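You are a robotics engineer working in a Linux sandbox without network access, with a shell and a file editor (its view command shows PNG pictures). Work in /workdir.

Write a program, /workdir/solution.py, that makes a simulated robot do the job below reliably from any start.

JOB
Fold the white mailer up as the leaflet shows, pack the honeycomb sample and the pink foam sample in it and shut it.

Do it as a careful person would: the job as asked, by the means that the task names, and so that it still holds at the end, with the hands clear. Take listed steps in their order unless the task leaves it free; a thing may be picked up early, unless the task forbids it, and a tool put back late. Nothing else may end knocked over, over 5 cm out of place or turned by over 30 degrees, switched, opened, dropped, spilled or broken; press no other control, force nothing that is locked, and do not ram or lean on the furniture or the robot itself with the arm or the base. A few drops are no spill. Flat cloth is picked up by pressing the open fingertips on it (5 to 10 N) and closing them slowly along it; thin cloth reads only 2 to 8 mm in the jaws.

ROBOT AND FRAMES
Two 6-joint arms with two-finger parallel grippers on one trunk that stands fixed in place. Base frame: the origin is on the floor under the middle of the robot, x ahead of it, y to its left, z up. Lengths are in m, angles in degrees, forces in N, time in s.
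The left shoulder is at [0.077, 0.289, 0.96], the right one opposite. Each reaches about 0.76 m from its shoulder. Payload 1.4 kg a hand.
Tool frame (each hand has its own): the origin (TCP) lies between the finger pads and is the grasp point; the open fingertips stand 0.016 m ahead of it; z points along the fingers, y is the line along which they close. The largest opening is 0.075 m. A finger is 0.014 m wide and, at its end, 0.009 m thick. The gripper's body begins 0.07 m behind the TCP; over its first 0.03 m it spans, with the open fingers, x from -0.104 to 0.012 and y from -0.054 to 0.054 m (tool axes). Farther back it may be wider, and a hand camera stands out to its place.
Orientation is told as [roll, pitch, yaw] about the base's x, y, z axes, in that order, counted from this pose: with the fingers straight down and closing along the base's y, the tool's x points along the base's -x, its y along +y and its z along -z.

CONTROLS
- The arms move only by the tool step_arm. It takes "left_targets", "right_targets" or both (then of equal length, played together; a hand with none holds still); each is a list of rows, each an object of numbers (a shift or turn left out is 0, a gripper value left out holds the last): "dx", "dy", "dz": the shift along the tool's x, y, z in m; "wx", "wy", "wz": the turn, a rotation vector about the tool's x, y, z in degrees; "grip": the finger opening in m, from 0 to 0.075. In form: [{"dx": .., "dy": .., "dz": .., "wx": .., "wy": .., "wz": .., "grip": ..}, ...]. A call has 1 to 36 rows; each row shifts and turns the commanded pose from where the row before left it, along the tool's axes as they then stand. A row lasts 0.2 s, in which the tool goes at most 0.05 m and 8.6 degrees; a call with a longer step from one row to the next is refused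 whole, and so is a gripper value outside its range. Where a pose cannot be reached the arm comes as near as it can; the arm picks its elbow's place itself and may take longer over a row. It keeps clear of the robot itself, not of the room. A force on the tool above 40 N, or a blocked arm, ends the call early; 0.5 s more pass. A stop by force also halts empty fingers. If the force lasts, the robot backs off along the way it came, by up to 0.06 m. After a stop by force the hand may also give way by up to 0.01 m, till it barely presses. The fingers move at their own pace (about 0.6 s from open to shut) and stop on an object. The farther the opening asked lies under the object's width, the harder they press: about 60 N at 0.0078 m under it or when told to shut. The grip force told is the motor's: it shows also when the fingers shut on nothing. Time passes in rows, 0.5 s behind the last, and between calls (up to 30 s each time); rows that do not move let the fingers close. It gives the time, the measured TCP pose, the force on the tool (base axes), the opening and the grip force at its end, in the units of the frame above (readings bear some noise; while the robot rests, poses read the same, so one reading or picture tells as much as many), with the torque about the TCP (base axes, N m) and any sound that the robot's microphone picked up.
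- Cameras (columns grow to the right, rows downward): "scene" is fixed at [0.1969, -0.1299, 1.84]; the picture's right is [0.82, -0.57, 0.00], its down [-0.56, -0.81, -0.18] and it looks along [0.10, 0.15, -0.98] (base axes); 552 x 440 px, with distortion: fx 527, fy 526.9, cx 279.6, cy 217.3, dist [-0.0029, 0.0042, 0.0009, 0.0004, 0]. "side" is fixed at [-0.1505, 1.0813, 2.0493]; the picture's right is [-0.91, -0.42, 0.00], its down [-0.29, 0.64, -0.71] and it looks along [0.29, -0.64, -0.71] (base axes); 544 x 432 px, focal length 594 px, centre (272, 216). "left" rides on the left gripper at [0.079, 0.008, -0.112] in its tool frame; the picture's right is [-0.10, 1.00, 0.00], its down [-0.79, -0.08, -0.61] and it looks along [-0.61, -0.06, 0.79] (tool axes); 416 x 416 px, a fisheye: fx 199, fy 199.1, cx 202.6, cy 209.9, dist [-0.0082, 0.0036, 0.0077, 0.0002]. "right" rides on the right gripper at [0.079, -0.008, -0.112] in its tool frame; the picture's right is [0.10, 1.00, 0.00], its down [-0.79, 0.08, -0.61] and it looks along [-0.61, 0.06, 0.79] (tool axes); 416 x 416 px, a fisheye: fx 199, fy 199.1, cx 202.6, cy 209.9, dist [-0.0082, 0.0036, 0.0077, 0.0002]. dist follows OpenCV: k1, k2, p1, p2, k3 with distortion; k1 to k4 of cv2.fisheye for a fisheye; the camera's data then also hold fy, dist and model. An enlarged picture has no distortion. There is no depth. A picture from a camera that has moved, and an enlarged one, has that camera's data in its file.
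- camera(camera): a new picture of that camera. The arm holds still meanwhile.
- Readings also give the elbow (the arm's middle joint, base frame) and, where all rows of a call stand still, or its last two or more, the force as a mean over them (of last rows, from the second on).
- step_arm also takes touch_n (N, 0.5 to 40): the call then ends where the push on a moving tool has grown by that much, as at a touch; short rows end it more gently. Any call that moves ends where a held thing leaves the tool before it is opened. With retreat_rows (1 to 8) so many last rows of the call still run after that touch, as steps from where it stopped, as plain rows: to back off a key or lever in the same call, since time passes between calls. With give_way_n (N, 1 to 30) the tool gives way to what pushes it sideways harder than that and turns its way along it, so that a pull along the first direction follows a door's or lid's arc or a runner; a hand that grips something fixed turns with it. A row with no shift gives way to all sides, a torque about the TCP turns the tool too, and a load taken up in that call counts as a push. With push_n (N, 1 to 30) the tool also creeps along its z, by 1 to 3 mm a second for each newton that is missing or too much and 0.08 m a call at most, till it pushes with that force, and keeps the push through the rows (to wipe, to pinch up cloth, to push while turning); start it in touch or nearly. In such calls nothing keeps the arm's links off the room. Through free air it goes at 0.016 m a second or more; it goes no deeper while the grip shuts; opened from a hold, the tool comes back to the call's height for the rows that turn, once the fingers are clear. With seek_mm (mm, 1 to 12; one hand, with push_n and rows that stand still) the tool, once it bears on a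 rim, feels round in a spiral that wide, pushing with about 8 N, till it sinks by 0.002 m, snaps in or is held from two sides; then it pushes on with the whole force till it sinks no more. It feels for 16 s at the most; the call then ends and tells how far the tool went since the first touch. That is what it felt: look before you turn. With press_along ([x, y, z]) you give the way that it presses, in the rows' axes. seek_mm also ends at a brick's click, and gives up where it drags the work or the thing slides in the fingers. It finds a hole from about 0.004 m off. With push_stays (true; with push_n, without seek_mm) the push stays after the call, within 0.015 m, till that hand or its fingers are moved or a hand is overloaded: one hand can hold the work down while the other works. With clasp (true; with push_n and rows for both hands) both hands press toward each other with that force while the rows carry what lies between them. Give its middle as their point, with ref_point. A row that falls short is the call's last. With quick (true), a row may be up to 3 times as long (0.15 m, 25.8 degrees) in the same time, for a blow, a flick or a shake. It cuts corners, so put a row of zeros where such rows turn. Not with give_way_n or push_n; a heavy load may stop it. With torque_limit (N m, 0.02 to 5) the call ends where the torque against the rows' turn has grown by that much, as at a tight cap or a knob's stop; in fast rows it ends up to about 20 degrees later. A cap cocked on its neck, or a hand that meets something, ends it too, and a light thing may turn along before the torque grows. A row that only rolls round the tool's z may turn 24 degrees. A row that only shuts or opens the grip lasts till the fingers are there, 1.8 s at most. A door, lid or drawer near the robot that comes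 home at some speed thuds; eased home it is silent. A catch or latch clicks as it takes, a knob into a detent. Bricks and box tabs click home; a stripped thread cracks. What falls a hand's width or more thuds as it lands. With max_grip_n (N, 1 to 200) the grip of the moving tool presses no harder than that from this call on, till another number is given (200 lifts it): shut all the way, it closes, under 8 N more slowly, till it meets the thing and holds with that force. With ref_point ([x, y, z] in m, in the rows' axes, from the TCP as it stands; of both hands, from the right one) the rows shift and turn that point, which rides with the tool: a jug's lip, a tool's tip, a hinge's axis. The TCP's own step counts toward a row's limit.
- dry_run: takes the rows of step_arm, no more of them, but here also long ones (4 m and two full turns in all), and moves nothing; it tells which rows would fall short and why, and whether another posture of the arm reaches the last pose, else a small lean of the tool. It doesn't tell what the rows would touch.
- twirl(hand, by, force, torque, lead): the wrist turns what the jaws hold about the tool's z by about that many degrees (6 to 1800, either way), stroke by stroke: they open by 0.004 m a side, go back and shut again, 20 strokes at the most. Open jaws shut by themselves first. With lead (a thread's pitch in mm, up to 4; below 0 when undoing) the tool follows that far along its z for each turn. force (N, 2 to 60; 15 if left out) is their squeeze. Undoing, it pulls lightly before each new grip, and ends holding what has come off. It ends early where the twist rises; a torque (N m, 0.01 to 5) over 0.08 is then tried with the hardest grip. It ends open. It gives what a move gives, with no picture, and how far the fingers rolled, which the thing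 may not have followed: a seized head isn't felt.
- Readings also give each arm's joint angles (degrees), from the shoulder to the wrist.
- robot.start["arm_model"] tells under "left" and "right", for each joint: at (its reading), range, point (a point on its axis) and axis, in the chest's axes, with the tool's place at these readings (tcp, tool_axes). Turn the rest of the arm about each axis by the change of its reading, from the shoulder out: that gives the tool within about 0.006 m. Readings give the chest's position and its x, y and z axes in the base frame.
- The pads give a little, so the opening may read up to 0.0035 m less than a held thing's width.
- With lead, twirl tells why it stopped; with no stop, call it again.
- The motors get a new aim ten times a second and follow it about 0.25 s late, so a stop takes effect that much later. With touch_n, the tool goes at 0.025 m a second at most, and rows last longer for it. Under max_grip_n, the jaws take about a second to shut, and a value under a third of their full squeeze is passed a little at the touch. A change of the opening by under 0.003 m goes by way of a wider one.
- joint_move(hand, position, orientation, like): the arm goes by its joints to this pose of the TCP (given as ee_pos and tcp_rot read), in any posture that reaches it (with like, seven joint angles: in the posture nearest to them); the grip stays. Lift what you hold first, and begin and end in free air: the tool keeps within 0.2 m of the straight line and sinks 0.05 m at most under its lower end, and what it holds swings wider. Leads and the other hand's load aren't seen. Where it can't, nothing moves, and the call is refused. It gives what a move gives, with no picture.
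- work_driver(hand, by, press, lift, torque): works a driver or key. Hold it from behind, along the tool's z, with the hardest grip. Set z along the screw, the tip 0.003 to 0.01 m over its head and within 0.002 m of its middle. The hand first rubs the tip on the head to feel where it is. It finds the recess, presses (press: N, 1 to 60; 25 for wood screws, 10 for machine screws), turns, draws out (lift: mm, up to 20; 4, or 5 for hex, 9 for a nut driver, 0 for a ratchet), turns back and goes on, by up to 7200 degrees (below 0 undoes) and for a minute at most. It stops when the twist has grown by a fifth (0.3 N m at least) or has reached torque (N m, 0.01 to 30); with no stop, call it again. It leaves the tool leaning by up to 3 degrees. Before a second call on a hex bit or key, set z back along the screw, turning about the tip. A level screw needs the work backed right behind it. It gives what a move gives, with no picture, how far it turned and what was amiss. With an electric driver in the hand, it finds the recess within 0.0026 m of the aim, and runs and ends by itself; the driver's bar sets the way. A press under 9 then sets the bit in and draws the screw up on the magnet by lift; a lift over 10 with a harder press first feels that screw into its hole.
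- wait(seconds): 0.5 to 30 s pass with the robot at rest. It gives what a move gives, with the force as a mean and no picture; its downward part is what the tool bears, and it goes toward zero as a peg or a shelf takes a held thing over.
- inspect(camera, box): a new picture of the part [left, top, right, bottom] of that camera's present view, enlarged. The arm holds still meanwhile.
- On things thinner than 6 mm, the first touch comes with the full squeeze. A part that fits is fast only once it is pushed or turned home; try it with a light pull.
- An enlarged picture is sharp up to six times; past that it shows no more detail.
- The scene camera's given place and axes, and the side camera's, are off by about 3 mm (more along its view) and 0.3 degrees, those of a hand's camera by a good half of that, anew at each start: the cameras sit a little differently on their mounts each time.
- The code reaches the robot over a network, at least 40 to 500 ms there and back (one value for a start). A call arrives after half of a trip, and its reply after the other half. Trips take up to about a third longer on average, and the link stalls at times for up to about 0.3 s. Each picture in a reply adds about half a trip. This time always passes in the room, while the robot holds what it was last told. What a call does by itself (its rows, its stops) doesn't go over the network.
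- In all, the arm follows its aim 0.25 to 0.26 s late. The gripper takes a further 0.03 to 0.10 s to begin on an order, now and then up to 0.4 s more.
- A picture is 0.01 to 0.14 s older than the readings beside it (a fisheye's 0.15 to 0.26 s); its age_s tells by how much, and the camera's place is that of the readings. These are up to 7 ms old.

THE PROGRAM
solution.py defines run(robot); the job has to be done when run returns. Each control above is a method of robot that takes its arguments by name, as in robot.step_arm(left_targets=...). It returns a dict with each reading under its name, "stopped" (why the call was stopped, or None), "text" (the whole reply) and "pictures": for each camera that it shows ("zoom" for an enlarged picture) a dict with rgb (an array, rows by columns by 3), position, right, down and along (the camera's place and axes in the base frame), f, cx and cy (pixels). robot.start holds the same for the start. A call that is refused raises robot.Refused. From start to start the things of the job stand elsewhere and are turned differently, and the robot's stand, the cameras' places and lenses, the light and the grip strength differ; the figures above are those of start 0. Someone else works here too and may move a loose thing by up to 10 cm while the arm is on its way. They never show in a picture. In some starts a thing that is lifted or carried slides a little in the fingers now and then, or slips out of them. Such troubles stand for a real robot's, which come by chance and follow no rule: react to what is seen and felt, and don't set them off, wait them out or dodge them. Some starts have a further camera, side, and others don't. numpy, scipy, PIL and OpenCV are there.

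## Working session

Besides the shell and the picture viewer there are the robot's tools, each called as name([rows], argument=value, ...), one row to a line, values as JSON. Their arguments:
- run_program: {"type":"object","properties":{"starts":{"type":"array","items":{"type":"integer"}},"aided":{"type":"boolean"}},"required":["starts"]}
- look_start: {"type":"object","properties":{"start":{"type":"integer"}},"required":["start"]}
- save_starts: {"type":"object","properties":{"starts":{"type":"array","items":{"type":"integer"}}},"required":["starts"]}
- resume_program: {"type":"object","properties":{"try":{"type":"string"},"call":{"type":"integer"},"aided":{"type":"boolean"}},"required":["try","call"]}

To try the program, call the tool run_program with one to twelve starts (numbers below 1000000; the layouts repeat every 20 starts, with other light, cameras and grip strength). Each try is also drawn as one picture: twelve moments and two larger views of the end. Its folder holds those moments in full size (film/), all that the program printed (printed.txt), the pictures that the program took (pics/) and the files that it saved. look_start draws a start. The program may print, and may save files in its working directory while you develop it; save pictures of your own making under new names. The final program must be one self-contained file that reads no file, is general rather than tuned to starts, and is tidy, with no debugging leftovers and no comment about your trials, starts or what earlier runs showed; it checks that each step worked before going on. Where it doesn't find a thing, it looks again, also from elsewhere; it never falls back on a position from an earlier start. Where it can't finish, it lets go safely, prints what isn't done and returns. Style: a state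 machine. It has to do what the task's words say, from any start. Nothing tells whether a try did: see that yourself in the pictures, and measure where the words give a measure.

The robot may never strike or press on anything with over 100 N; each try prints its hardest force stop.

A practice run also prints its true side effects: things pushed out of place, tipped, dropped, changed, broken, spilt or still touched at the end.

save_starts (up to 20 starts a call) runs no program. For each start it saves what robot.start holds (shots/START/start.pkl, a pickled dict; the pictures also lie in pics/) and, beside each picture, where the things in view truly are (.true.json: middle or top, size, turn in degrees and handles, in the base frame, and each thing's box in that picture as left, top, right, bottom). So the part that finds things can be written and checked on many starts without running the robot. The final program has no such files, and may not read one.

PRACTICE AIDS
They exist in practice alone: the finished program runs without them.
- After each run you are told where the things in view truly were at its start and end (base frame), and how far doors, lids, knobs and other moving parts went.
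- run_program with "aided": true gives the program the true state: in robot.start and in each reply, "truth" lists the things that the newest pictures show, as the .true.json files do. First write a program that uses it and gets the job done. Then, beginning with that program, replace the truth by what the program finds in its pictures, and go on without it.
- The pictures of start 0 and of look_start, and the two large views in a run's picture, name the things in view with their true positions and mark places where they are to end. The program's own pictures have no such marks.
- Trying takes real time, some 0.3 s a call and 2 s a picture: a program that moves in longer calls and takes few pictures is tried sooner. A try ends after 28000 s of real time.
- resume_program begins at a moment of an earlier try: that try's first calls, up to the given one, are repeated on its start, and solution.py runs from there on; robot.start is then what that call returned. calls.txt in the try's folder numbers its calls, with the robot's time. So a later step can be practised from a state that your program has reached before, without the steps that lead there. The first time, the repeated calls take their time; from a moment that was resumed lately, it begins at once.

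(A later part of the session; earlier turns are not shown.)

View /workdir/v/a.png

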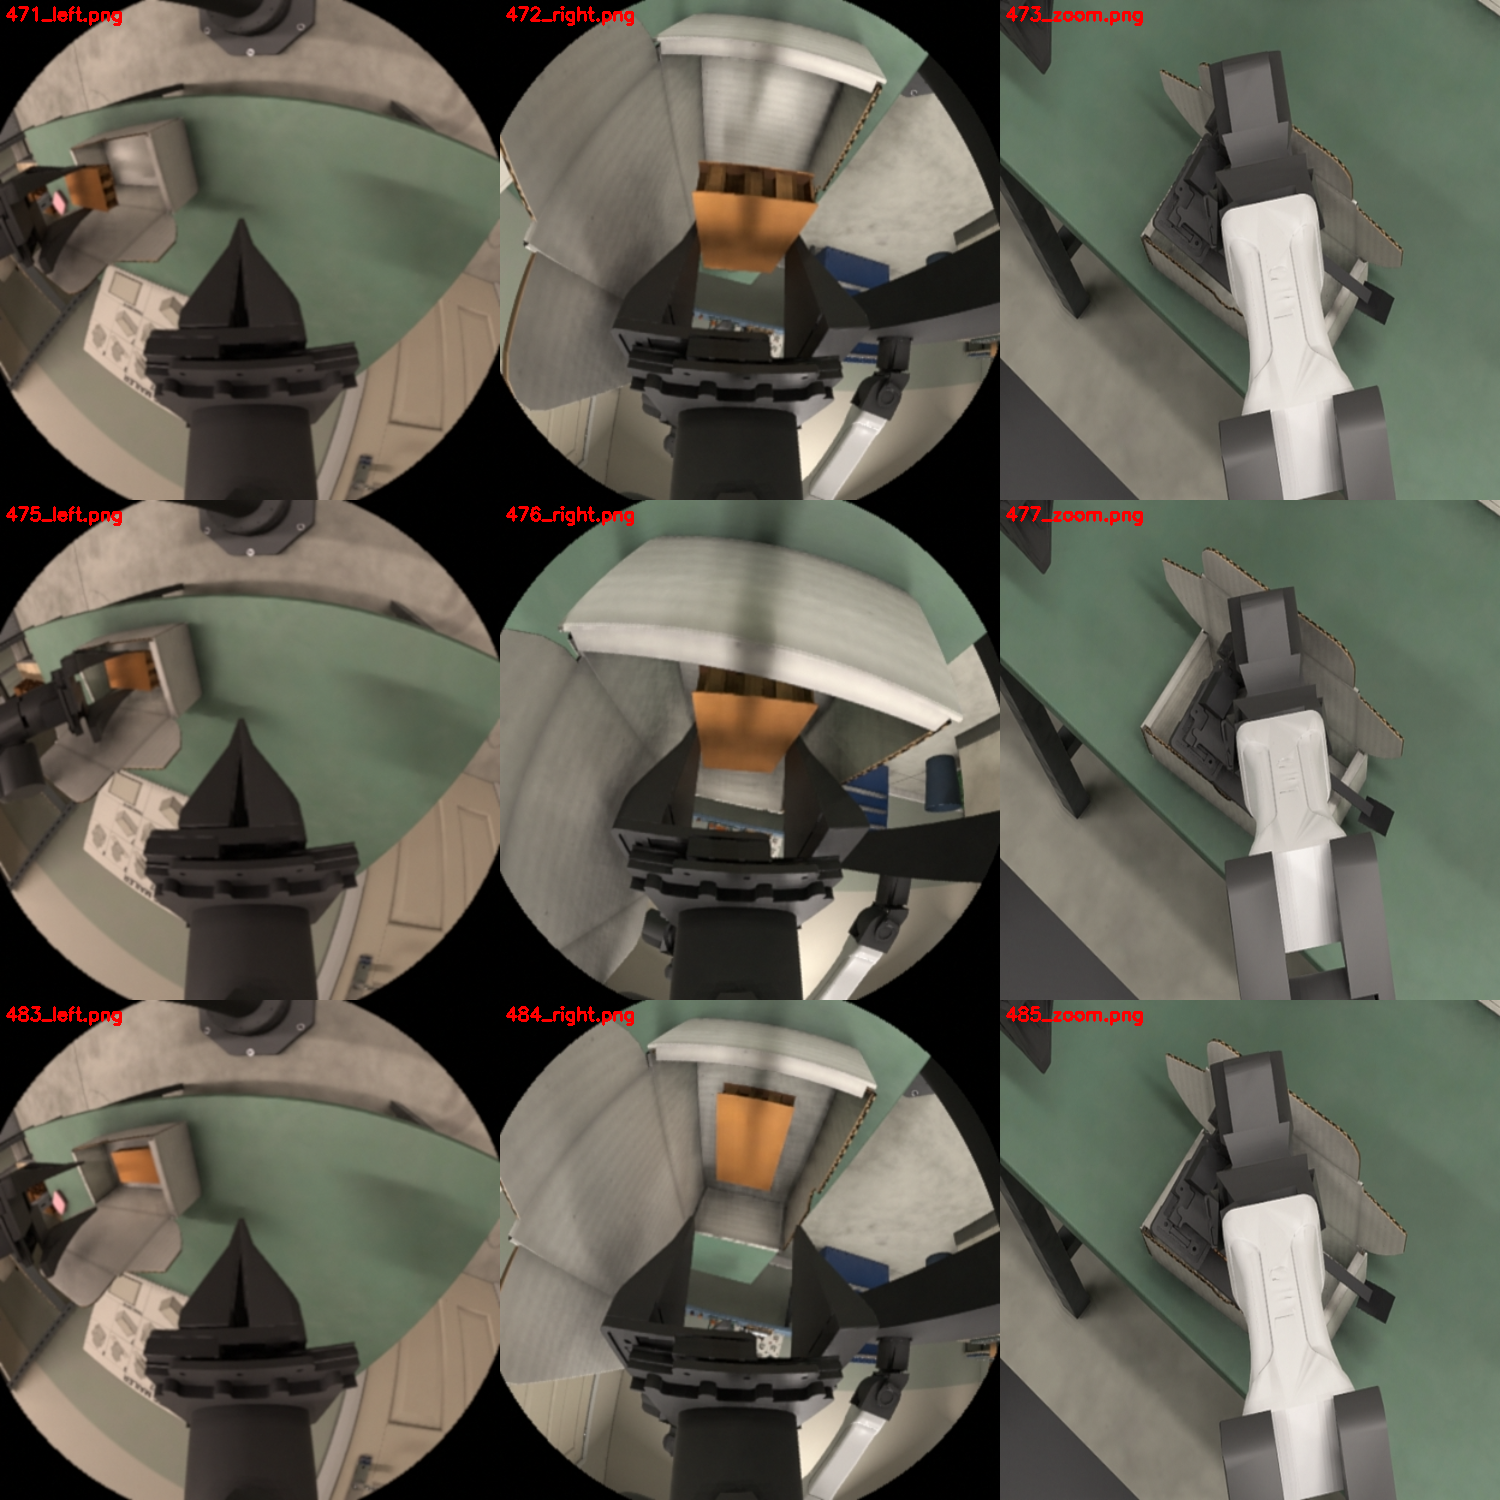

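```bash
cd /workdir && for f in runs/06[3-9]*/log.txt runs/07*/log.txt; do grep -E "carry r\[-?[0-9] -?[0-9]+ [123][0-9]\]|carry r\[-?[0-9] -?[0-9]+ 4[0-9]\]" $f | sed -E 's/ (LBE|RBE|LFE|RFE|LO|RO|LT|RT|LI|RI)=[0-9-]+//g' | cut -c1-110 | sed "s|^|$(basename $(dirname $f)) |"; done | head -120; sed -n '/def set_aside/,/def place_blank/p' src/e_job.py
```

```text
063_start10 428 carry r[-3 1 25] e[-3 -3 14] r1 f0 g53.2/13 ba=88 fr=89 | [-1.3 1.2] -0.0
063_start10 482 carry r[-1 1 27] e[-1 -4 -1] r1 f0 g53.4/15 ba=87 fr=89 | [0. 0.1] -0.0
063_start14 402 carry r[-7 6 26] e[-8 1 15] r2 f0 g53.2/12 fr=89 ba=87 | [-5.9 5. ] -0.1
063_start14 459 carry r[-1 3 29] e[-1 -2 0] r0 f0 g53.2/12 fr=90 ba=86 | [0.1 0.1] -0.0
063_start19 398 carry r[-3 1 24] e[-3 -4 14] r2 f0 g53.1/13 fr=89 ba=88 | [-1.2 0.4] -0.4
063_start19 455 carry r[-2 0 27] e[-2 -5 -2] r1 f0 g53.3/12 fr=91 ba=85 | [-0. -2.4] -0.3
063_start5 374 carry r[-7 5 26] e[-7 0 15] r1 f0 g53.3/12 ba=88 fr=88 | [-4.7 4.9] -0.3
063_start5 450 carry r[0 2 30] e[0 -3 1] r1 f0 g53.1/12 ba=82 fr=89 | [-0.2 -0. ] 0.0
063_start7 403 carry r[0 -1 21] e[0 -6 10] r1 f0 g53.4/12 ba=86 fr=89 | [-0.1 -0.8] 0.0
063_start7 459 carry r[-4 3 30] e[-4 -3 1] r1 f0 g53.4/15 ba=85 fr=91 | [-0.6 0.8] -0.1
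064_start0 357 carry r[-4 2 25] e[-4 -3 14] r1 f0 g53.2/13 ba=86 fr=89 | [-3. 3.1] 0.1
064_start0 385 carry r[0 4 29] e[0 -1 0] r0 f0 g53.4/14 ba=86 fr=89 | [-1. 1.] 0.2
064_start1 379 carry r[-5 5 26] e[-5 0 15] r1 f0 g53.3/13 fr=89 ba=86 | [-4.8 3.2] -0.3
064_start1 412 carry r[-1 4 31] e[-1 -1 2] r1 f0 g52.9/14 fr=90 ba=86 | [-1.6 -0.7] -0.0
064_start12 424 carry r[-3 1 25] e[-3 -4 14] r1 f0 g53.3/12 fr=89 ba=86 | [-0.5 1.6] 0.1
064_start12 457 carry r[-3 5 35] e[-3 0 6] r1 f0 g53.1/13 fr=89 ba=85 RW=-6 ba=13 | [-154.9 -87.5] -9.2
064_start13 351 carry r[-4 3 27] e[-4 -2 16] r1 f0 g53.4/13 ba=86 fr=88 | [-2.4 2.4] -0.2
064_start13 380 carry r[-3 4 31] e[-3 -1 2] r0 f0 g53.4/14 ba=82 fr=87 | [-1. -0.1] 0.0
064_start19 384 carry r[-6 2 25] e[-6 -3 14] r2 f0 g53.5/12 fr=89 ba=88 | [-3. 0.8] -0.4
064_start19 417 carry r[0 -1 27] e[0 -6 -2] r1 f0 g53.1/13 fr=89 ba=87 | [-0.7 -1.1] -0.3
064_start3 372 carry r[-6 4 25] e[-6 -1 15] r2 f0 g53.0/15 ba=90 fr=89 | [-4.5 3.4] -0.4
064_start3 404 carry r[-2 3 29] e[-2 -2 0] r0 f0 g53.3/13 ba=88 fr=88 | [-0.7 -0.1] -0.0
064_start4 462 carry r[-1 1 17] e[-1 -4 7] r1 f0 g53.1/12 fr=89 ba=84 | [-0.1 -0.1] -0.1
064_start4 491 carry r[0 3 28] e[0 -2 -1] r0 f0 g53.5/13 fr=89 ba=84 | [-0.4 -0.1] -0.2
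064_start6 496 carry r[-6 5 26] e[-6 0 15] r1 f0 g53.7/12 fr=90 ba=87 | [-5.5 4.3] -0.2
064_start6 526 carry r[0 1 31] e[0 -4 3] r1 f0 g53.2/12 fr=90 ba=86 | [-0.7 -0. ] 0.2
064_start8 376 carry r[-7 4 26] e[-7 -1 15] r2 f0 g53.4/12 fr=90 ba=86 | [-3.6 2.5] -0.5
064_start8 404 carry r[-1 0 28] e[-1 -5 -1] r1 f0 g53.2/13 fr=90 ba=86 | [0.3 -0.7] -0.3
067_start10 609 carry r[-5 3 25] e[-6 -1 14] r1 f0 g53.2/12 ba=88 fr=90 | [-2.6 1.8] -0.6
067_start10 638 carry r[-2 4 28] e[-2 -1 -1] r0 f0 g53.4/15 ba=85 fr=91 | [-0.5 -0.5] 0.0
067_start12 473 carry r[-4 1 25] e[-4 -4 14] r1 f0 g53.2/14 fr=89 ba=88 | [-1.4 2.1] 0.0
067_start12 505 carry r[-3 3 29] e[-3 -2 0] r1 f0 g53.5/13 fr=88 ba=87 | [-0.4 0.4] 0.2
067_start13 752 carry r[-4 3 26] e[-4 -2 15] r1 f0 g53.4/12 ba=87 fr=90 | [-1.2 1.5] -0.1
067_start13 785 carry r[-1 4 30] e[-1 -1 1] r0 f0 g53.4/13 ba=82 fr=88 | [-0.7 0. ] -0.0
067_start17 444 carry r[-6 5 27] e[-6 0 16] r1 f0 g53.2/13 ba=88 fr=89 | [-4.7 3.7] 0.1
067_start17 512 carry r[0 4 30] e[0 -1 1] r1 f0 g53.3/14 ba=82 fr=89 | [-0.8 0.2] 0.0
067_start2 374 carry r[-3 0 24] e[-3 -5 13] r2 f0 g53.1/14 fr=89 ba=88 | [-0.7 -0.4] -0.1
067_start2 409 carry r[1 0 28] e[1 -5 -1] r5 f0 g53.3/13 fr=87 ba=88 | [-0.9 1.5] 0.0
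067_start5 399 carry r[-7 6 26] e[-7 1 15] r1 f0 g52.9/12 ba=90 fr=89 | [-4.5 4.8] -0.2
067_start5 431 carry r[-1 5 30] e[-1 0 1] r0 f0 g53.3/13 ba=86 fr=84 | [-0.6 -0.6] 0.1
067_start7 522 carry r[-2 1 22] e[-2 -4 11] r1 f0 g53.6/12 ba=88 fr=89 | [-1.6 0.1] 0.2
067_start7 554 carry r[-1 4 30] e[-1 -1 1] r0 f0 g53.4/12 ba=88 fr=88 | [-1. 0.1] 0.1
067_start9 714 carry r[-3 0 20] e[-3 -5 9] r1 f0 g53.8/13 ba=82 fr=90 | [-0.6 -1.6] -0.1
067_start9 745 carry r[-4 2 32] e[-4 -3 3] r1 f0 g53.3/12 ba=82 fr=91 | [-1.2 -0.4] -0.2
068_start11 501 carry r[-6 5 26] e[-6 0 15] r2 f0 g53.3/13 ba=88 fr=89 | [-3.5 3.6] -0.5
068_start11 533 carry r[0 2 28] e[0 -3 -1] r0 f0 g53.2/14 ba=87 fr=88 | [-0.4 0.7] 0.0
068_start20 415 carry r[-3 2 25] e[-3 -3 14] r1 f0 g53.2/14 ba=89 fr=89 | [-1.9 2.4] -0.1
068_start20 454 carry r[-1 4 28] e[-1 -1 -1] r0 f0 g53.5/12 ba=88 fr=88 | [-0.5 0.6] 0.1
068_start24 610 carry r[-4 0 31] e[-4 -5 20] r1 f0 g53.6/12 fr=89 ba=89 | [-3.9 6.1] 4.5
068_start24 670 carry r[-1 3 29] e[-1 -2 0] r0 f0 g53.3/11 fr=90 ba=89 | [0.5 0.3] -0.1
068_start26 390 carry r[-6 4 26] e[-6 -1 15] r1 f0 g53.4/11 fr=89 ba=88 | [-4. 4.] -0.2
068_start26 421 carry r[-2 6 29] e[-2 1 1] r0 f0 g53.0/13 fr=88 ba=87 | [0.4 -1. ] 0.1
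068_start28 405 carry r[-4 3 25] e[-4 -2 15] r1 f0 g53.2/13 fr=89 ba=89 | [-2.7 3. ] -0.2
068_start28 435 carry r[0 3 28] e[0 -2 -1] r1 f0 g53.0/13 fr=88 ba=88 | [0.3 -0.3] 0.0
068_start29 455 carry r[-3 1 19] e[-3 -4 9] r1 f0 g53.2/16 ba=88 fr=89 | [-1.5 -1.2] 0.1
068_start29 488 carry r[-3 5 29] e[-3 0 0] r0 f0 g53.4/13 ba=88 fr=88 | [-1.2 -0. ] -0.0
068_start30 404 carry r[-5 4 26] e[-5 -1 15] r1 f0 g53.1/13 fr=89 ba=88 | [-3.3 2.6] -0.2
068_start30 458 carry r[-1 4 28] e[-1 -1 0] r0 f0 g53.3/12 fr=88 ba=87 | [0.8 -1.1] 0.0
068_start34 401 carry r[-5 5 26] e[-6 0 15] r1 f0 g53.5/12 fr=89 ba=89 | [-4.1 4.2] -0.4
068_start34 475 carry r[1 2 27] e[1 -3 -2] r1 f0 g53.4/13 fr=89 ba=82 | [-0.4 -0.6] -0.1
068_start35 412 carry r[-5 0 20] e[-5 -4 9] r1 f0 g53.1/11 fr=88 ba=91 li=-2 | [-2.2 1.6] 1.4
068_start35 444 carry r[0 2 29] e[-1 -2 0] r0 f0 g53.1/11 fr=86 ba=90 | [-0.6 -0.5] 0.1
068_start36 406 carry r[-3 0 25] e[-3 -4 14] r1 f0 g53.2/12 fr=89 ba=88 | [-1.4 -0.2] -0.5
068_start36 436 carry r[0 2 27] e[0 -2 -2] r0 f0 g53.5/11 fr=89 ba=87 | [-0.7 0.5] -0.2
068_start38 403 carry r[-6 3 25] e[-6 -1 15] r2 f0 g53.3/13 fr=90 ba=88 | [-4.3 2.4] -0.1
068_start38 435 carry r[1 1 29] e[1 -4 0] r1 f0 g53.1/12 fr=89 ba=87 | [-0.3 -0.3] 0.0
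072_start1001 403 carry r[-5 5 26] e[-5 0 15] r1 f0 g53.2/12 fr=89 ba=88 | [-3.2 2.7] -0.4
072_start1001 468 carry r[0 5 31] e[0 0 2] r0 f0 g53.3/14 fr=89 ba=82 | [-0. -1.5] -0.1
072_start1002 408 carry r[-6 3 26] e[-6 -2 15] r1 f0 g53.3/11 fr=89 ba=88 li=3 | [-2.9 1.6] -0.6
072_start1002 443 carry r[-1 2 29] e[-1 -3 0] r0 f0 g53.5/13 fr=87 ba=87 | [-0.6 -0.8] 0.0
072_start1007 400 carry r[-2 -1 21] e[-2 -6 10] r1 f0 g53.3/12 ba=90 fr=89 | [-2. 1.1] 1.0
072_start1007 434 carry r[-1 4 30] e[-1 -1 1] r0 f0 g53.4/11 ba=89 fr=88 | [-0.6 -0. ] -0.0
072_start1009 487 carry r[-5 2 25] e[-5 -4 15] r1 f0 g53.0/16 ba=89 fr=89 | [-2.1 0.5] -0.3
072_start1009 522 carry r[-3 3 29] e[-3 -2 0] r0 f0 g53.3/13 ba=87 fr=89 | [-1. -0.] -0.1
072_start1018 415 carry r[-6 3 25] e[-6 -2 15] r1 f0 g53.3/12 fr=90 ba=88 | [-3.4 2.5] -1.1
072_start1018 449 carry r[0 2 28] e[0 -3 0] r0 f0 g53.2/12 fr=89 ba=87 | [-0.7 0.1] -0.1
072_start1020 402 carry r[-5 4 25] e[-5 -1 14] r1 f0 g53.1/14 ba=90 fr=89 | [-3.7 3.9] -0.6
072_start1020 435 carry r[1 3 30] e[1 -2 1] r1 f0 g53.1/14 ba=88 fr=88 | [-0.7 -0.4] -0.1
072_start1024 400 carry r[-3 0 31] e[-3 -5 20] r1 f0 g53.2/12 fr=89 ba=90 | [-3.2 7.3] 5.3
072_start1024 466 carry r[-1 2 33] e[-1 -3 4] r1 f0 g53.7/9 fr=91 ba=90 | [0.1 -0.1] -0.0
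072_start1030 403 carry r[-3 0 25] e[-3 -5 14] r2 f0 g53.1/12 fr=89 ba=89 | [-1.4 1. ] 0.0
072_start1030 434 carry r[2 2 28] e[2 -3 -1] r1 f0 g53.3/12 fr=88 ba=88 | [-0.9 -0.5] 0.1
072_start1031 415 carry r[-6 5 26] e[-6 0 15] r2 f0 g53.2/13 fr=88 ba=88 | [-5.2 3.8] -0.0
072_start1031 447 carry r[-2 4 32] e[-2 -1 3] r1 f0 g53.0/10 fr=84 ba=85 | [-1.2 0.1] 0.0
072_start1052 430 carry r[-4 3 25] e[-4 -2 14] r2 f0 g53.2/12 fr=89 ba=89 | [-1. 0.1] -0.2
072_start1052 463 carry r[-4 4 33] e[-4 -1 4] r1 f0 g53.2/13 fr=88 ba=87 | [0. -0.9] 0.1
072_start1056 427 carry r[-6 4 26] e[-6 -1 15] r1 f0 g53.3/11 fr=89 ba=90 | [-5.4 3.3] -0.4
072_start1056 457 carry r[1 1 27] e[1 -4 -2] r1 f0 g53.3/11 fr=88 ba=87 | [-0.1 -1.1] 0.4
072_start33 395 carry r[-5 5 27] e[-5 0 16] r1 f0 g53.3/11 ba=88 fr=90 | [-4.8 4. ] 0.1
072_start33 429 carry r[-3 6 32] e[-3 1 3] r0 f0 g53.3/13 ba=82 fr=84 | [-1.6 -0.3] 0.2
076_start212 448 carry r[-4 2 25] e[-4 -3 14] r1 f0 g53.3/12 W10 fr=88 ba=87 | [-1.4 0.8] -0.2
076_start217 427 carry r[-4 1 26] e[-4 -4 15] r1 f0 g53.3/13 W11 ba=90 fr=90 | [-1.8 0.2] -0.2
076_start218 399 carry r[-6 4 26] e[-6 0 15] r1 f0 g53.3/15 W9 fr=89 ba=88 | [-5. 3.5] -0.2
078_start218 422 carry r[-7 5 26] e[-7 0 15] r2 f0 g53.5/13 W9 fr=89 ba=90 | [-4.7 5. ] -0.4
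    def set_aside(self, name, pose, suits):
        """Moves a sample to the nearest free part of the table that suits."""
        if not self.choose_grasp(pose, np.array([0.38, -0.2, -150]), 0):
            top = Frame(pose).point((0, 0, SAMPLE_HEIGHT[name] + 2))
            self.slide(self.fingertip('right', top), 0.07 * unit(np.r_[[0.42, -0.2] - pose[:2], 0]))
            return
        goals = [np.array([x, y, yaw]) for x in np.arange(0.3, 0.53, 0.02) for y in np.arange(-0.34, -0.05, 0.02)
                 for yaw in (-180, -150, -120, -90)]
        for goal in sorted(goals, key=lambda goal: norm(goal[:2] - pose[:2])):
            room = np.vstack([sample_rim(goal, margin) for margin in (-15, 10, 35)])
            free = self.table_seen(room) | (np.abs(Frame(pose).local(room)[:, :2]) < SAMPLE_HALF + 18).all(1)
            if free.all() and norm(goal[:2] - pose[:2]) > 0.03 and suits(goal) and self.choose_grasp(pose, goal, 0):
                self.carry(name, pose, goal, 0)
                return
        raise Trouble(f'there is no free place for the {name} sample')


class Job(Hands):
    """Each state either finds its step done, or works on it, looks, and asks to be entered again."""

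    def __init__(self, robot):
        super().__init__(robot)
        self.visits = Counter()

    def survey(self):
        """Clears the view and finds the flat blank."""
        self.rig.restart()
        p, R = self.arms['right'].tip()
        self.move('right', way([min(p[0], 0.23) if p[1] < -0.25 else p[0], p[1], max(p[2], 0.95)], R), **BRISK)
        self.move('right', way([0.23, -0.17, 0.95], FINGERS_DOWN), **BRISK)
        for lookout in LOOKOUTS['left']:
            self.move('left', way(lookout, FINGERS_DOWN), rest=5, **BRISK)
            self.views = [self.eyes.overhead(), self.eyes.hand('left'), self.eyes.hand('right')]
            for view in self.views:
                probes = mailer_probes([view], self.box)
                pose, score = search(probes, (0.38, 0.15, -90), (0.2, 0.3, 64), (0.02, 0.02, 8))
                if score > 0.5:
                    self.box.place(pose)
                    self.choose_place()
                    return NEXT
        return AGAIN

    def choose_place(self):
        """The blank must lie with its base on the table, its lid short of what stands behind, and within reach."""
        self.views, xs = self.views[:1], np.arange(0.1, 0.7, 0.004)
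        edge = xs[self.table_seen(table_grid(xs, np.arange(-0.3, 0.6, 0.01))).mean(1) > 0.08].min(initial=0.3)
        lane = table_grid(xs, np.arange(0.12, 0.3, 0.01))
        free = self.table_seen(lane) | blank_covers(self.box.pose, lane, 10)
        depth = xs[(xs > 0.53) & (free.mean(1) < 0.8)].min(initial=0.7)
        self.place_for_walls = np.array([np.clip(depth - 0.29, max(edge + 0.06, 0.29), 0.35), 0.18, -81])

    def calibrate(self, kind):
        """Shows the blank to each hand's camera from several poses."""
        count, clearance = (4, 20) if kind == 'rough' else (8, 0)
        stage, sightings = Frame(self.place_for_walls), []
        park = {hand: [stage.way((s * 250, -10, 150), lean(0, -s * 20, 5), 0)] for hand, s in SIDE.items()}
        self.rig.move_both(park, **BRISK)
        for hand in HANDS:
            for pose in SIGHTING_POSES[hand][:count]:
                self.move(hand, stage.way(pose[:3], lean(*pose[3:])).raised(clearance), rest=5, **BRISK)
                sightings.append(self.eyes.sight(hand, self.box))
            self.move(hand, *park[hand], **BRISK)
        sightings = [sighting for sighting in sightings if sighting]
        if len(sightings) < 2 * count - 2 or not self.eyes.calibrate(self.box, sightings):
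            return 'survey'
        self.eyes.align_scene(self.box)
        return NEXT

    def make_room(self, name):
        """Sets a sample aside if the blank or the hands need its place, or if it could not be packed from there."""
        def well_placed(pose, margin=10):
            rim = sample_rim(pose, margin)
            on_the_way = np.linspace(self.box.pose, self.place_for_walls, 5)
            return (not any(blank_covers(place, rim, 30).any() for place in (self.place_for_walls, PLACE_FOR_SIDES))
                    and not any(blank_covers(place, rim, 3).any() for place in on_the_way)
                    and self.choose_grasp(pose, self.place_for_packing, STACK[name]))
        pose = self.find_sample(name)
        if pose is None:
            return AGAIN
        ys = np.arange(-0.6, -0.1, 0.01)
        table = self.table_seen(table_grid(np.arange(0.33, 0.55, 0.02), ys))
        self.table_end = ys[table.mean(0) > 0.4].min(initial=-0.2)
        room = np.clip(self.table_end + 0.31, 0, 0.045)     # for the right forearm, if the table ends near
        self.place_for_packing = np.add(PLACE_FOR_PACKING, [0, room / 2, 0])
        self.place_for_closing = np.add(PLACE_FOR_CLOSING, [0, room, 0])
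        if well_placed(pose, 0):
            return NEXT
        self.set_aside(name, pose, well_placed)
        return AGAIN

    def place_blank(self):
```

```bash
cd /workdir && python - <<'E'
import cv2,numpy as np
d='runs/078_start218/pics/'
a=cv2.imread(d+'475_left.png')[70:230,0:180]; a=cv2.resize(a,None,fx=5,fy=5,interpolation=cv2.INTER_CUBIC)
b=cv2.imread(d+'476_right.png'); b=cv2.resize(b,(800,800),interpolation=cv2.INTER_CUBIC)
im=np.hstack([a,b]).astype(float); im=(255*(im/255)**.6).astype(np.uint8)
cv2.imwrite('v/a.png',im)
E
ls shots/18/pics; ls runs/078_start218/pics | head -5; ls runs/075_start218/pics | head
```

```text
000_left.json
000_left.png
000_left.true.json
000_right.json
000_right.png
000_right.true.json
000_scene.json
000_scene.png
000_scene.true.json
000_side.json
000_side.png
000_side.true.json
413_zoom.json
413_zoom.png
429_left.json
429_left.png
430_right.json
000_left.json
000_left.png
000_right.json
000_right.png
000_scene.json
000_scene.png
000_side.json
000_side.png
010_scene.json
010_scene.png
```

View /workdir/v/a.png

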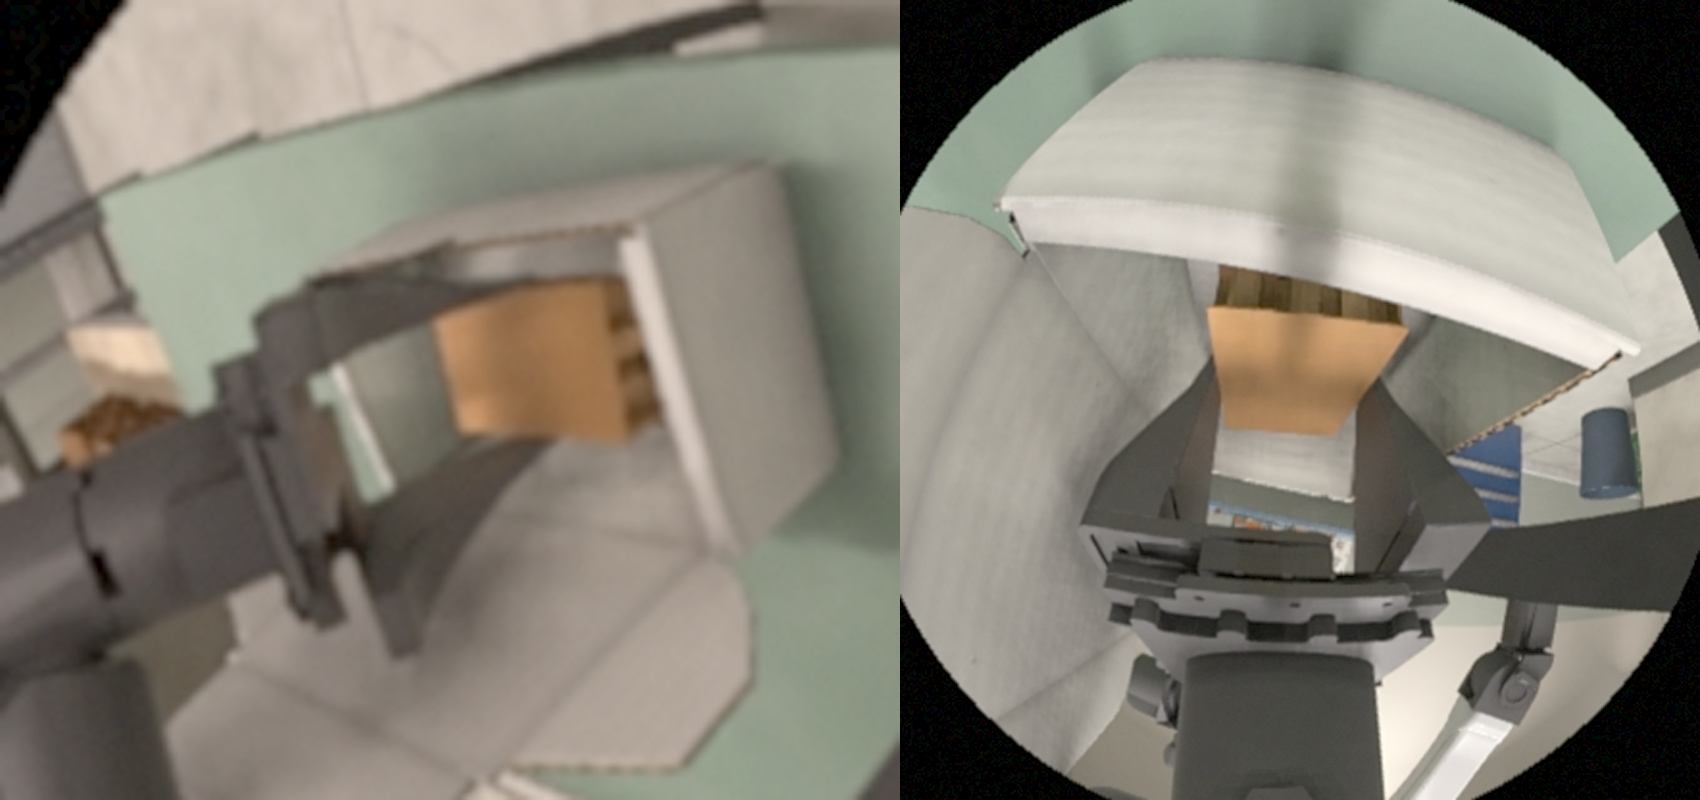

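```bash
cd /workdir && sed -n '/^class Hands/,/def find_sample/p' src/e_job.py; grep -l "slide" runs/06[4-9]*/log.txt runs/07*/log.txt
```

```text
class Hands:
    """The moves that the states share."""

    def __init__(self, robot):
        self.rig = Rig(robot)
        self.arms, self.move = self.rig.arms, self.rig.move
        self.eyes = Eyes(self.rig)
        self.box = Mailer(PLACE_FOR_SIDES)
        self.folds = self.box.folds
        self.views, self.tries, self.expected = [], 0, {}
        self.table_end = self.place_for_walls = self.place_for_packing = self.place_for_closing = None

    def look(self, **expected):
        """Measures the mailer anew; the folds that were worked on are given with the angles expected."""
        self.expected = expected | self.expected
        self.rig.wait(0.5)
        self.eyes.measure(self.box, self.expected)
        self.expected = {}

    def home(self, *hands):
        spots = {hand: self.box.way((SIDE[hand] * 230, -10, 130), lean(0, -SIDE[hand] * 25, 5)) for hand in hands}
        self.rig.move_both({hand: [spot, spot.opened(0)] for hand, spot in spots.items()}, **BRISK)

    def press(self, hand, spot, force):
        self.move(hand, spot.raised(55), spot.raised(6), **BRISK)
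        self.move(hand, spot.pressing(3), spot.pushing(self.box.R @ force), step=8)

    def unpress(self, hand, spot):
        self.move(hand, spot.pressing(3), spot.raised(2), spot.raised(30), **BRISK)

    def hold_flap(self):
        spot = self.box.way((146, 5, 6), lean(0, -35, 0), 0)
        self.press('right', spot, (0, 0, -14))
        return spot

    def fingertip(self, hand, p):
        """The shut fingers at a point, leaning as far as the reach demands."""
        direction, distance = self.arms[hand].bearing(p)
        return way(p, turn(z=direction) @ turn(y=-interp(distance, [0.3, 0.58, 0.68], [0, 35, 52])) @ FINGERS_DOWN, 0)

    def drag(self, place):
        """Slides the blank with a fingertip on each side flap."""
        def finger(hand, pose):
            spot = SIDE[hand] * 135, interp(self.box.pose[0], [0.25, 0.4], [40, 10]), 4
            return self.fingertip(hand, Frame(pose).point(spot))
        way_left = 1.15 * (place - self.box.pose)       # the card slips a little under the fingers
        count = int(max(norm(way_left[:2]) / 0.008, abs(way_left[2]) / 3)) + 1
        poses = [self.box.pose + way_left * k / count for k in range(count + 2)]
        stations = [{hand: finger(hand, pose) for hand in HANDS} for pose in poses]
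        self.rig.move_both({hand: [w.raised(66), w.raised(11)] for hand, w in stations[0].items()}, **BRISK)
        self.rig.move_both({hand: [w.raised(2), w.pressing(9)] for hand, w in stations[0].items()}, step=8)
        self.rig.move_both({hand: [a[hand].pushing(4.5 * unit(b[hand].p - a[hand].p) - 9 * UP)
                                   for a, b in zip(stations, stations[1:])] for hand in HANDS})
        ends = {hand: way(self.arms[hand].tip()[0], w.R) for hand, w in stations[count].items()}
        self.rig.move_both({hand: [w.pressing(7), w.raised(4), w.raised(50)] for hand, w in ends.items()})
        self.box.place(place)
        self.home(*HANDS)
        self.look()

    def meet_edge(self, hand, spot, along, force):
        """Sets the shut fingers down at a spot beside a cut edge and slides them against it."""
        arm, start = self.arms[hand], spot.moved(-along * (0.005 if self.tries < 2 else 0.011))
        down = 4 * UP * (spot.p[2] < TABLE + 0.001)
        self.move(hand, start.raised(50), start.raised(16), **BRISK)
        self.move(hand, start.raised(5), step=3)
        self.rig.settle(hand, 1)
        self.move(hand, start.raised(-1), start.raised(-1).pushing(-down), step=4)
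        for _ in range(5):
            before = arm.tip()[0]
            self.move(hand, way(before + 0.002 * along, spot.R).pushing(force * along - 0.875 * down), step=2)
            if (arm.tip()[0] - before) @ along < 0.001:
                if (spot.p - arm.tip()[0]) @ along < 0.001:
                    break
                force += 1.5
        return arm.tip()[0]

    def lift_by_edge(self, hand, panel, point, hinge, folds_at, axes_at, angles, forces):
        """Swings a flat panel up by friction: the fingers press its cut edge toward the hinge and go along the arc.
        The forces are for meeting the edge, for holding on to it and for lifting."""
        box, (meet, hold, lift) = self.box, forces

        def edge(angle):
            return on(panel, folds_at(angle), *point, -0.5)

        def at(angle, share=1):
            force = hold * unit(hinge - edge(angle))
            force += inward(panel, folds_at(angle)) * interp(angle, [0, 14], [0, lift])
            return box.way(edge(angle) + offset, axes_at(angle), 0, force * share)
        first, last = angles
        along = unit((hinge - edge(first)) * [1, 1, 0])
        spot = edge(first) - 7 * along - UP * min(edge(first)[2], 10)
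        offset = box.local(self.meet_edge(hand, box.way(spot, axes_at(first), 0), box.R @ along, meet)) - edge(first)
        self.move(hand, *(at(a) for a in np.r_[first:first + 18:3, first + 18:last:5, last]))
        self.move(hand, *(at(a, interp(a, [45, 80], [0, 0.8])) for a in range(last - 10, 34, -10)))
        return at(40, 0)

    def front_grip(self, hand, angle=90, grip=0):
        u, R = (55, lean(90, -30, 0)) if hand == 'right' else (-50, lean(-90, 28, 0))
        return self.box.way(on('front', {'front': angle}, u, -82), turn(x=90 - angle) @ R, grip)

    def pinch_front(self, hand, angle, gap):
        around = self.front_grip(hand, min(self.folds['front'], 90), gap)
        self.move(hand, around.backed(70), **BRISK)
        self.rig.settle(hand, 3)
        self.move(hand, around, step=12)
        self.move(hand, around.opened(12), self.front_grip(hand, angle), step=2, rest=3)
        if not 0.5 < self.arms[hand].opening < 6:
            raise Trouble('the front wall is not in the jaws')

    def hold_front(self, hand, place, angle=90, gap=45):
        """Pinches the front wall, carries the mailer to a place and holds it down."""
        self.pinch_front(hand, angle, gap)
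        if not near(self.box.pose, place, 12, 4):
            self.box.place(place)
            self.move(hand, self.front_grip(hand, angle).pressing(1), step=10, swing=3)
            self.rig.settle(hand)
        self.move(hand, self.front_grip(hand, angle).pressing(9))
        self.folds['front'] = angle
        self.home(OTHER[hand])
        self.look()

    def let_go(self, hand, gap, back):
        """Eases off, opens the jaws and draws them back from what they held."""
        arm = self.arms[hand]
        held = way(*arm.tip(arm.wanted))
        self.move(hand, held, held.opened(gap), rest=3)
        self.move(hand, held.backed(back))
        self.home(hand)

    def bring_to(self, place, mm=25, degrees=6):
        if not near(self.box.pose, place, mm, degrees):
            hand = 'left' if self.box.pose[1] > 0.1 else 'right'
            self.hold_front(hand, place, gap=32)
            self.let_go(hand, 30, 70)
            self.look()

    def riding(self, hand):
        """A function that moves the mailer's model along with the hand that holds it."""
        (p0, R0), pose = self.arms[hand].tip(), self.box.pose

        def ride():
            p, R = self.arms[hand].tip()
            spin = np.degrees(rotvec(R @ R0.T)[2])
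            self.box.place([*(p[:2] + turn(z=spin)[:2, :2] @ (pose[:2] - p0[:2])), pose[2] + spin])
        return ride

    def hold_for_side(self, holder):
        """Holds the mailer down by the lid or by the finished side wall."""
        def lid_grip(angle, grip=0):
            R = turn(x=0.7 * (angle - 90)) @ lean(90, -70, 0)
            return self.box.way(on('lid', {'back': angle}, 70, 155), R, grip)
        if holder == 'right':
            around = lid_grip(self.folds['back'] + self.folds['lid'] / 2, 55)
            self.move(holder, around.backed(110), **BRISK)
            self.move(holder, around, step=15)
            self.move(holder, around.opened(10), around.opened(0), rest=3)
            self.move(holder, around.opened(0).pressing(3), lid_grip(90).pressing(4), step=5)
            self.move(holder, lid_grip(90).pressing(9))
        else:
            self.move(holder, self.side_grip(holder, 30, 40).backed(70), **BRISK)
            self.move(holder, self.side_grip(holder, 30, 40), step=12)
            self.move(holder, self.side_grip(holder, 30, 0), rest=4)
            self.move(holder, self.side_grip(holder, 30).pressing(8))
        if not 0.5 < self.arms[holder].opening < 14:
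            raise Trouble('the mailer is not in the jaws')
        self.look(back=88)

    def lift_side_flap(self, hand):
        """Breaks the side flap's crease, so that it stays up at a slant."""
        box, s = self.box, SIDE[hand]
        outer, top, inner = (f'{hand}_{part}' for part in ('outer', 'top', 'inner'))
        for attempt in range(4):
            if self.folds[outer] > 45 or on(inner, self.folds, s * 222, 0)[2] > 58:
                return
            if attempt == 3:
                raise Trouble('the side flap does not stay up')
            bent, first = dict(self.folds), max(self.folds[outer], 0)
            end = self.lift_by_edge(
                hand, inner, (s * 222, -22), np.array([s * 98.4, -22, 0]),
                lambda a: {outer: a} | {name: bent[name] + interp(a - first, [0, 14], [0, 6]) for name in (top, inner)},
                lambda a: lean(0, 0, interp(a, [10, 70], [0, 22])), (first, 85), (4, 3, 1.3))
            self.move(hand, end._replace(R=box.R @ lean(0, 0, 22)).moved(box.R @ [s * 0.03, 0, 0]))
            self.look(**{outer: 40, top: 3, inner: 0})

    def roll_inner_wall(self, hand):
        """Stands the side flap up and, with the jaws astride it, rolls its inner wall over the ears."""
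        s, box = SIDE[hand], self.box
        mirror = np.array([-s, 1, 1])

        def axes(slant):
            return turn(y=s * slant) @ lean(0, 0, 28)

        def at(roll):
            slant, top = interp(roll, [0, 60, 120], [40, 30, 0]), min(90, roll * 0.85)
            back = np.array([-cosd(roll), 0, sind(roll)])
            touch = (np.array([-98.4 + 6.8 * sind(top), -10, 60.2 + 6.8 * cosd(top)])
                     + 20 * np.array([sind(roll), 0, cosd(roll)]) + back * interp(roll, [0, 50], [6, 1.4]))
            force = -unit(back + UP * interp(roll, [0, 60, 120], [0, 0.3, 1])) * interp(roll, [0, 20, 100], [2, 4, 4.5])
            tip = touch - 21 * np.array([cosd(slant), 0, sind(slant)])
            return box.way(tip * mirror, axes(slant), 42, force * mirror)
        if self.folds[f'{hand}_top'] + self.folds[f'{hand}_inner'] < 70:
            first = 0
            way_in = (235, 45, 35, 0), (195, 50, 35, 0), (160, 70, 40, 0), (130, 88, 45, 0), (114, 92, 45, 0)
        else:       # the flap has been rolled before, and hangs over the ears
            first = 110
            way_in = (200, 80, 45, 64), (142, 53, 45, 64), (119, 59, 45, 60), (82, 55, 25, 48)
        self.move(hand, *(box.way((s * u, -10, z), axes(slant), grip) for u, z, slant, grip in way_in))
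        self.move(hand, *(at(roll) for roll in range(first, 121, 10)), step=5)
        self.rig.wait(8)

    def side_grip(self, hand, z, grip=None, push=0, u=95):
        return self.box.way((SIDE[hand] * u, -12 + interp(z, [20, 48], [0, 2]), z), lean(0, 0, 28), grip,
                            (0, 0.3 * push, -push))

    def latch(self, hand, gaps):
        """Squeezes the rolled wall flat, then strokes it down with a light grip till its tab clicks into the slot."""
        self.move(hand, self.side_grip(hand, 24))
        self.move(hand, self.side_grip(hand, 24, 4), rest=6)
        for gap in gaps:
            self.move(hand, self.side_grip(hand, 24, 15), rest=3)
            self.move(hand, self.side_grip(hand, 24, gap), rest=4)
            for z, push in ((22, 5), (20, 9), (18, 12), (15, 14)):
                if not self.rig.clicks:
                    self.move(hand, self.side_grip(hand, z, None, push), step=2)
            self.move(hand, self.side_grip(hand, 19, None, 3))
            if self.rig.clicks:
                break
        self.move(hand, self.side_grip(hand, 20, 22), rest=3)
        self.move(hand, self.side_grip(hand, 24))

    def find_sample(self, name):
runs/067_start17/log.txt
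runs/076_start218/log.txt
```

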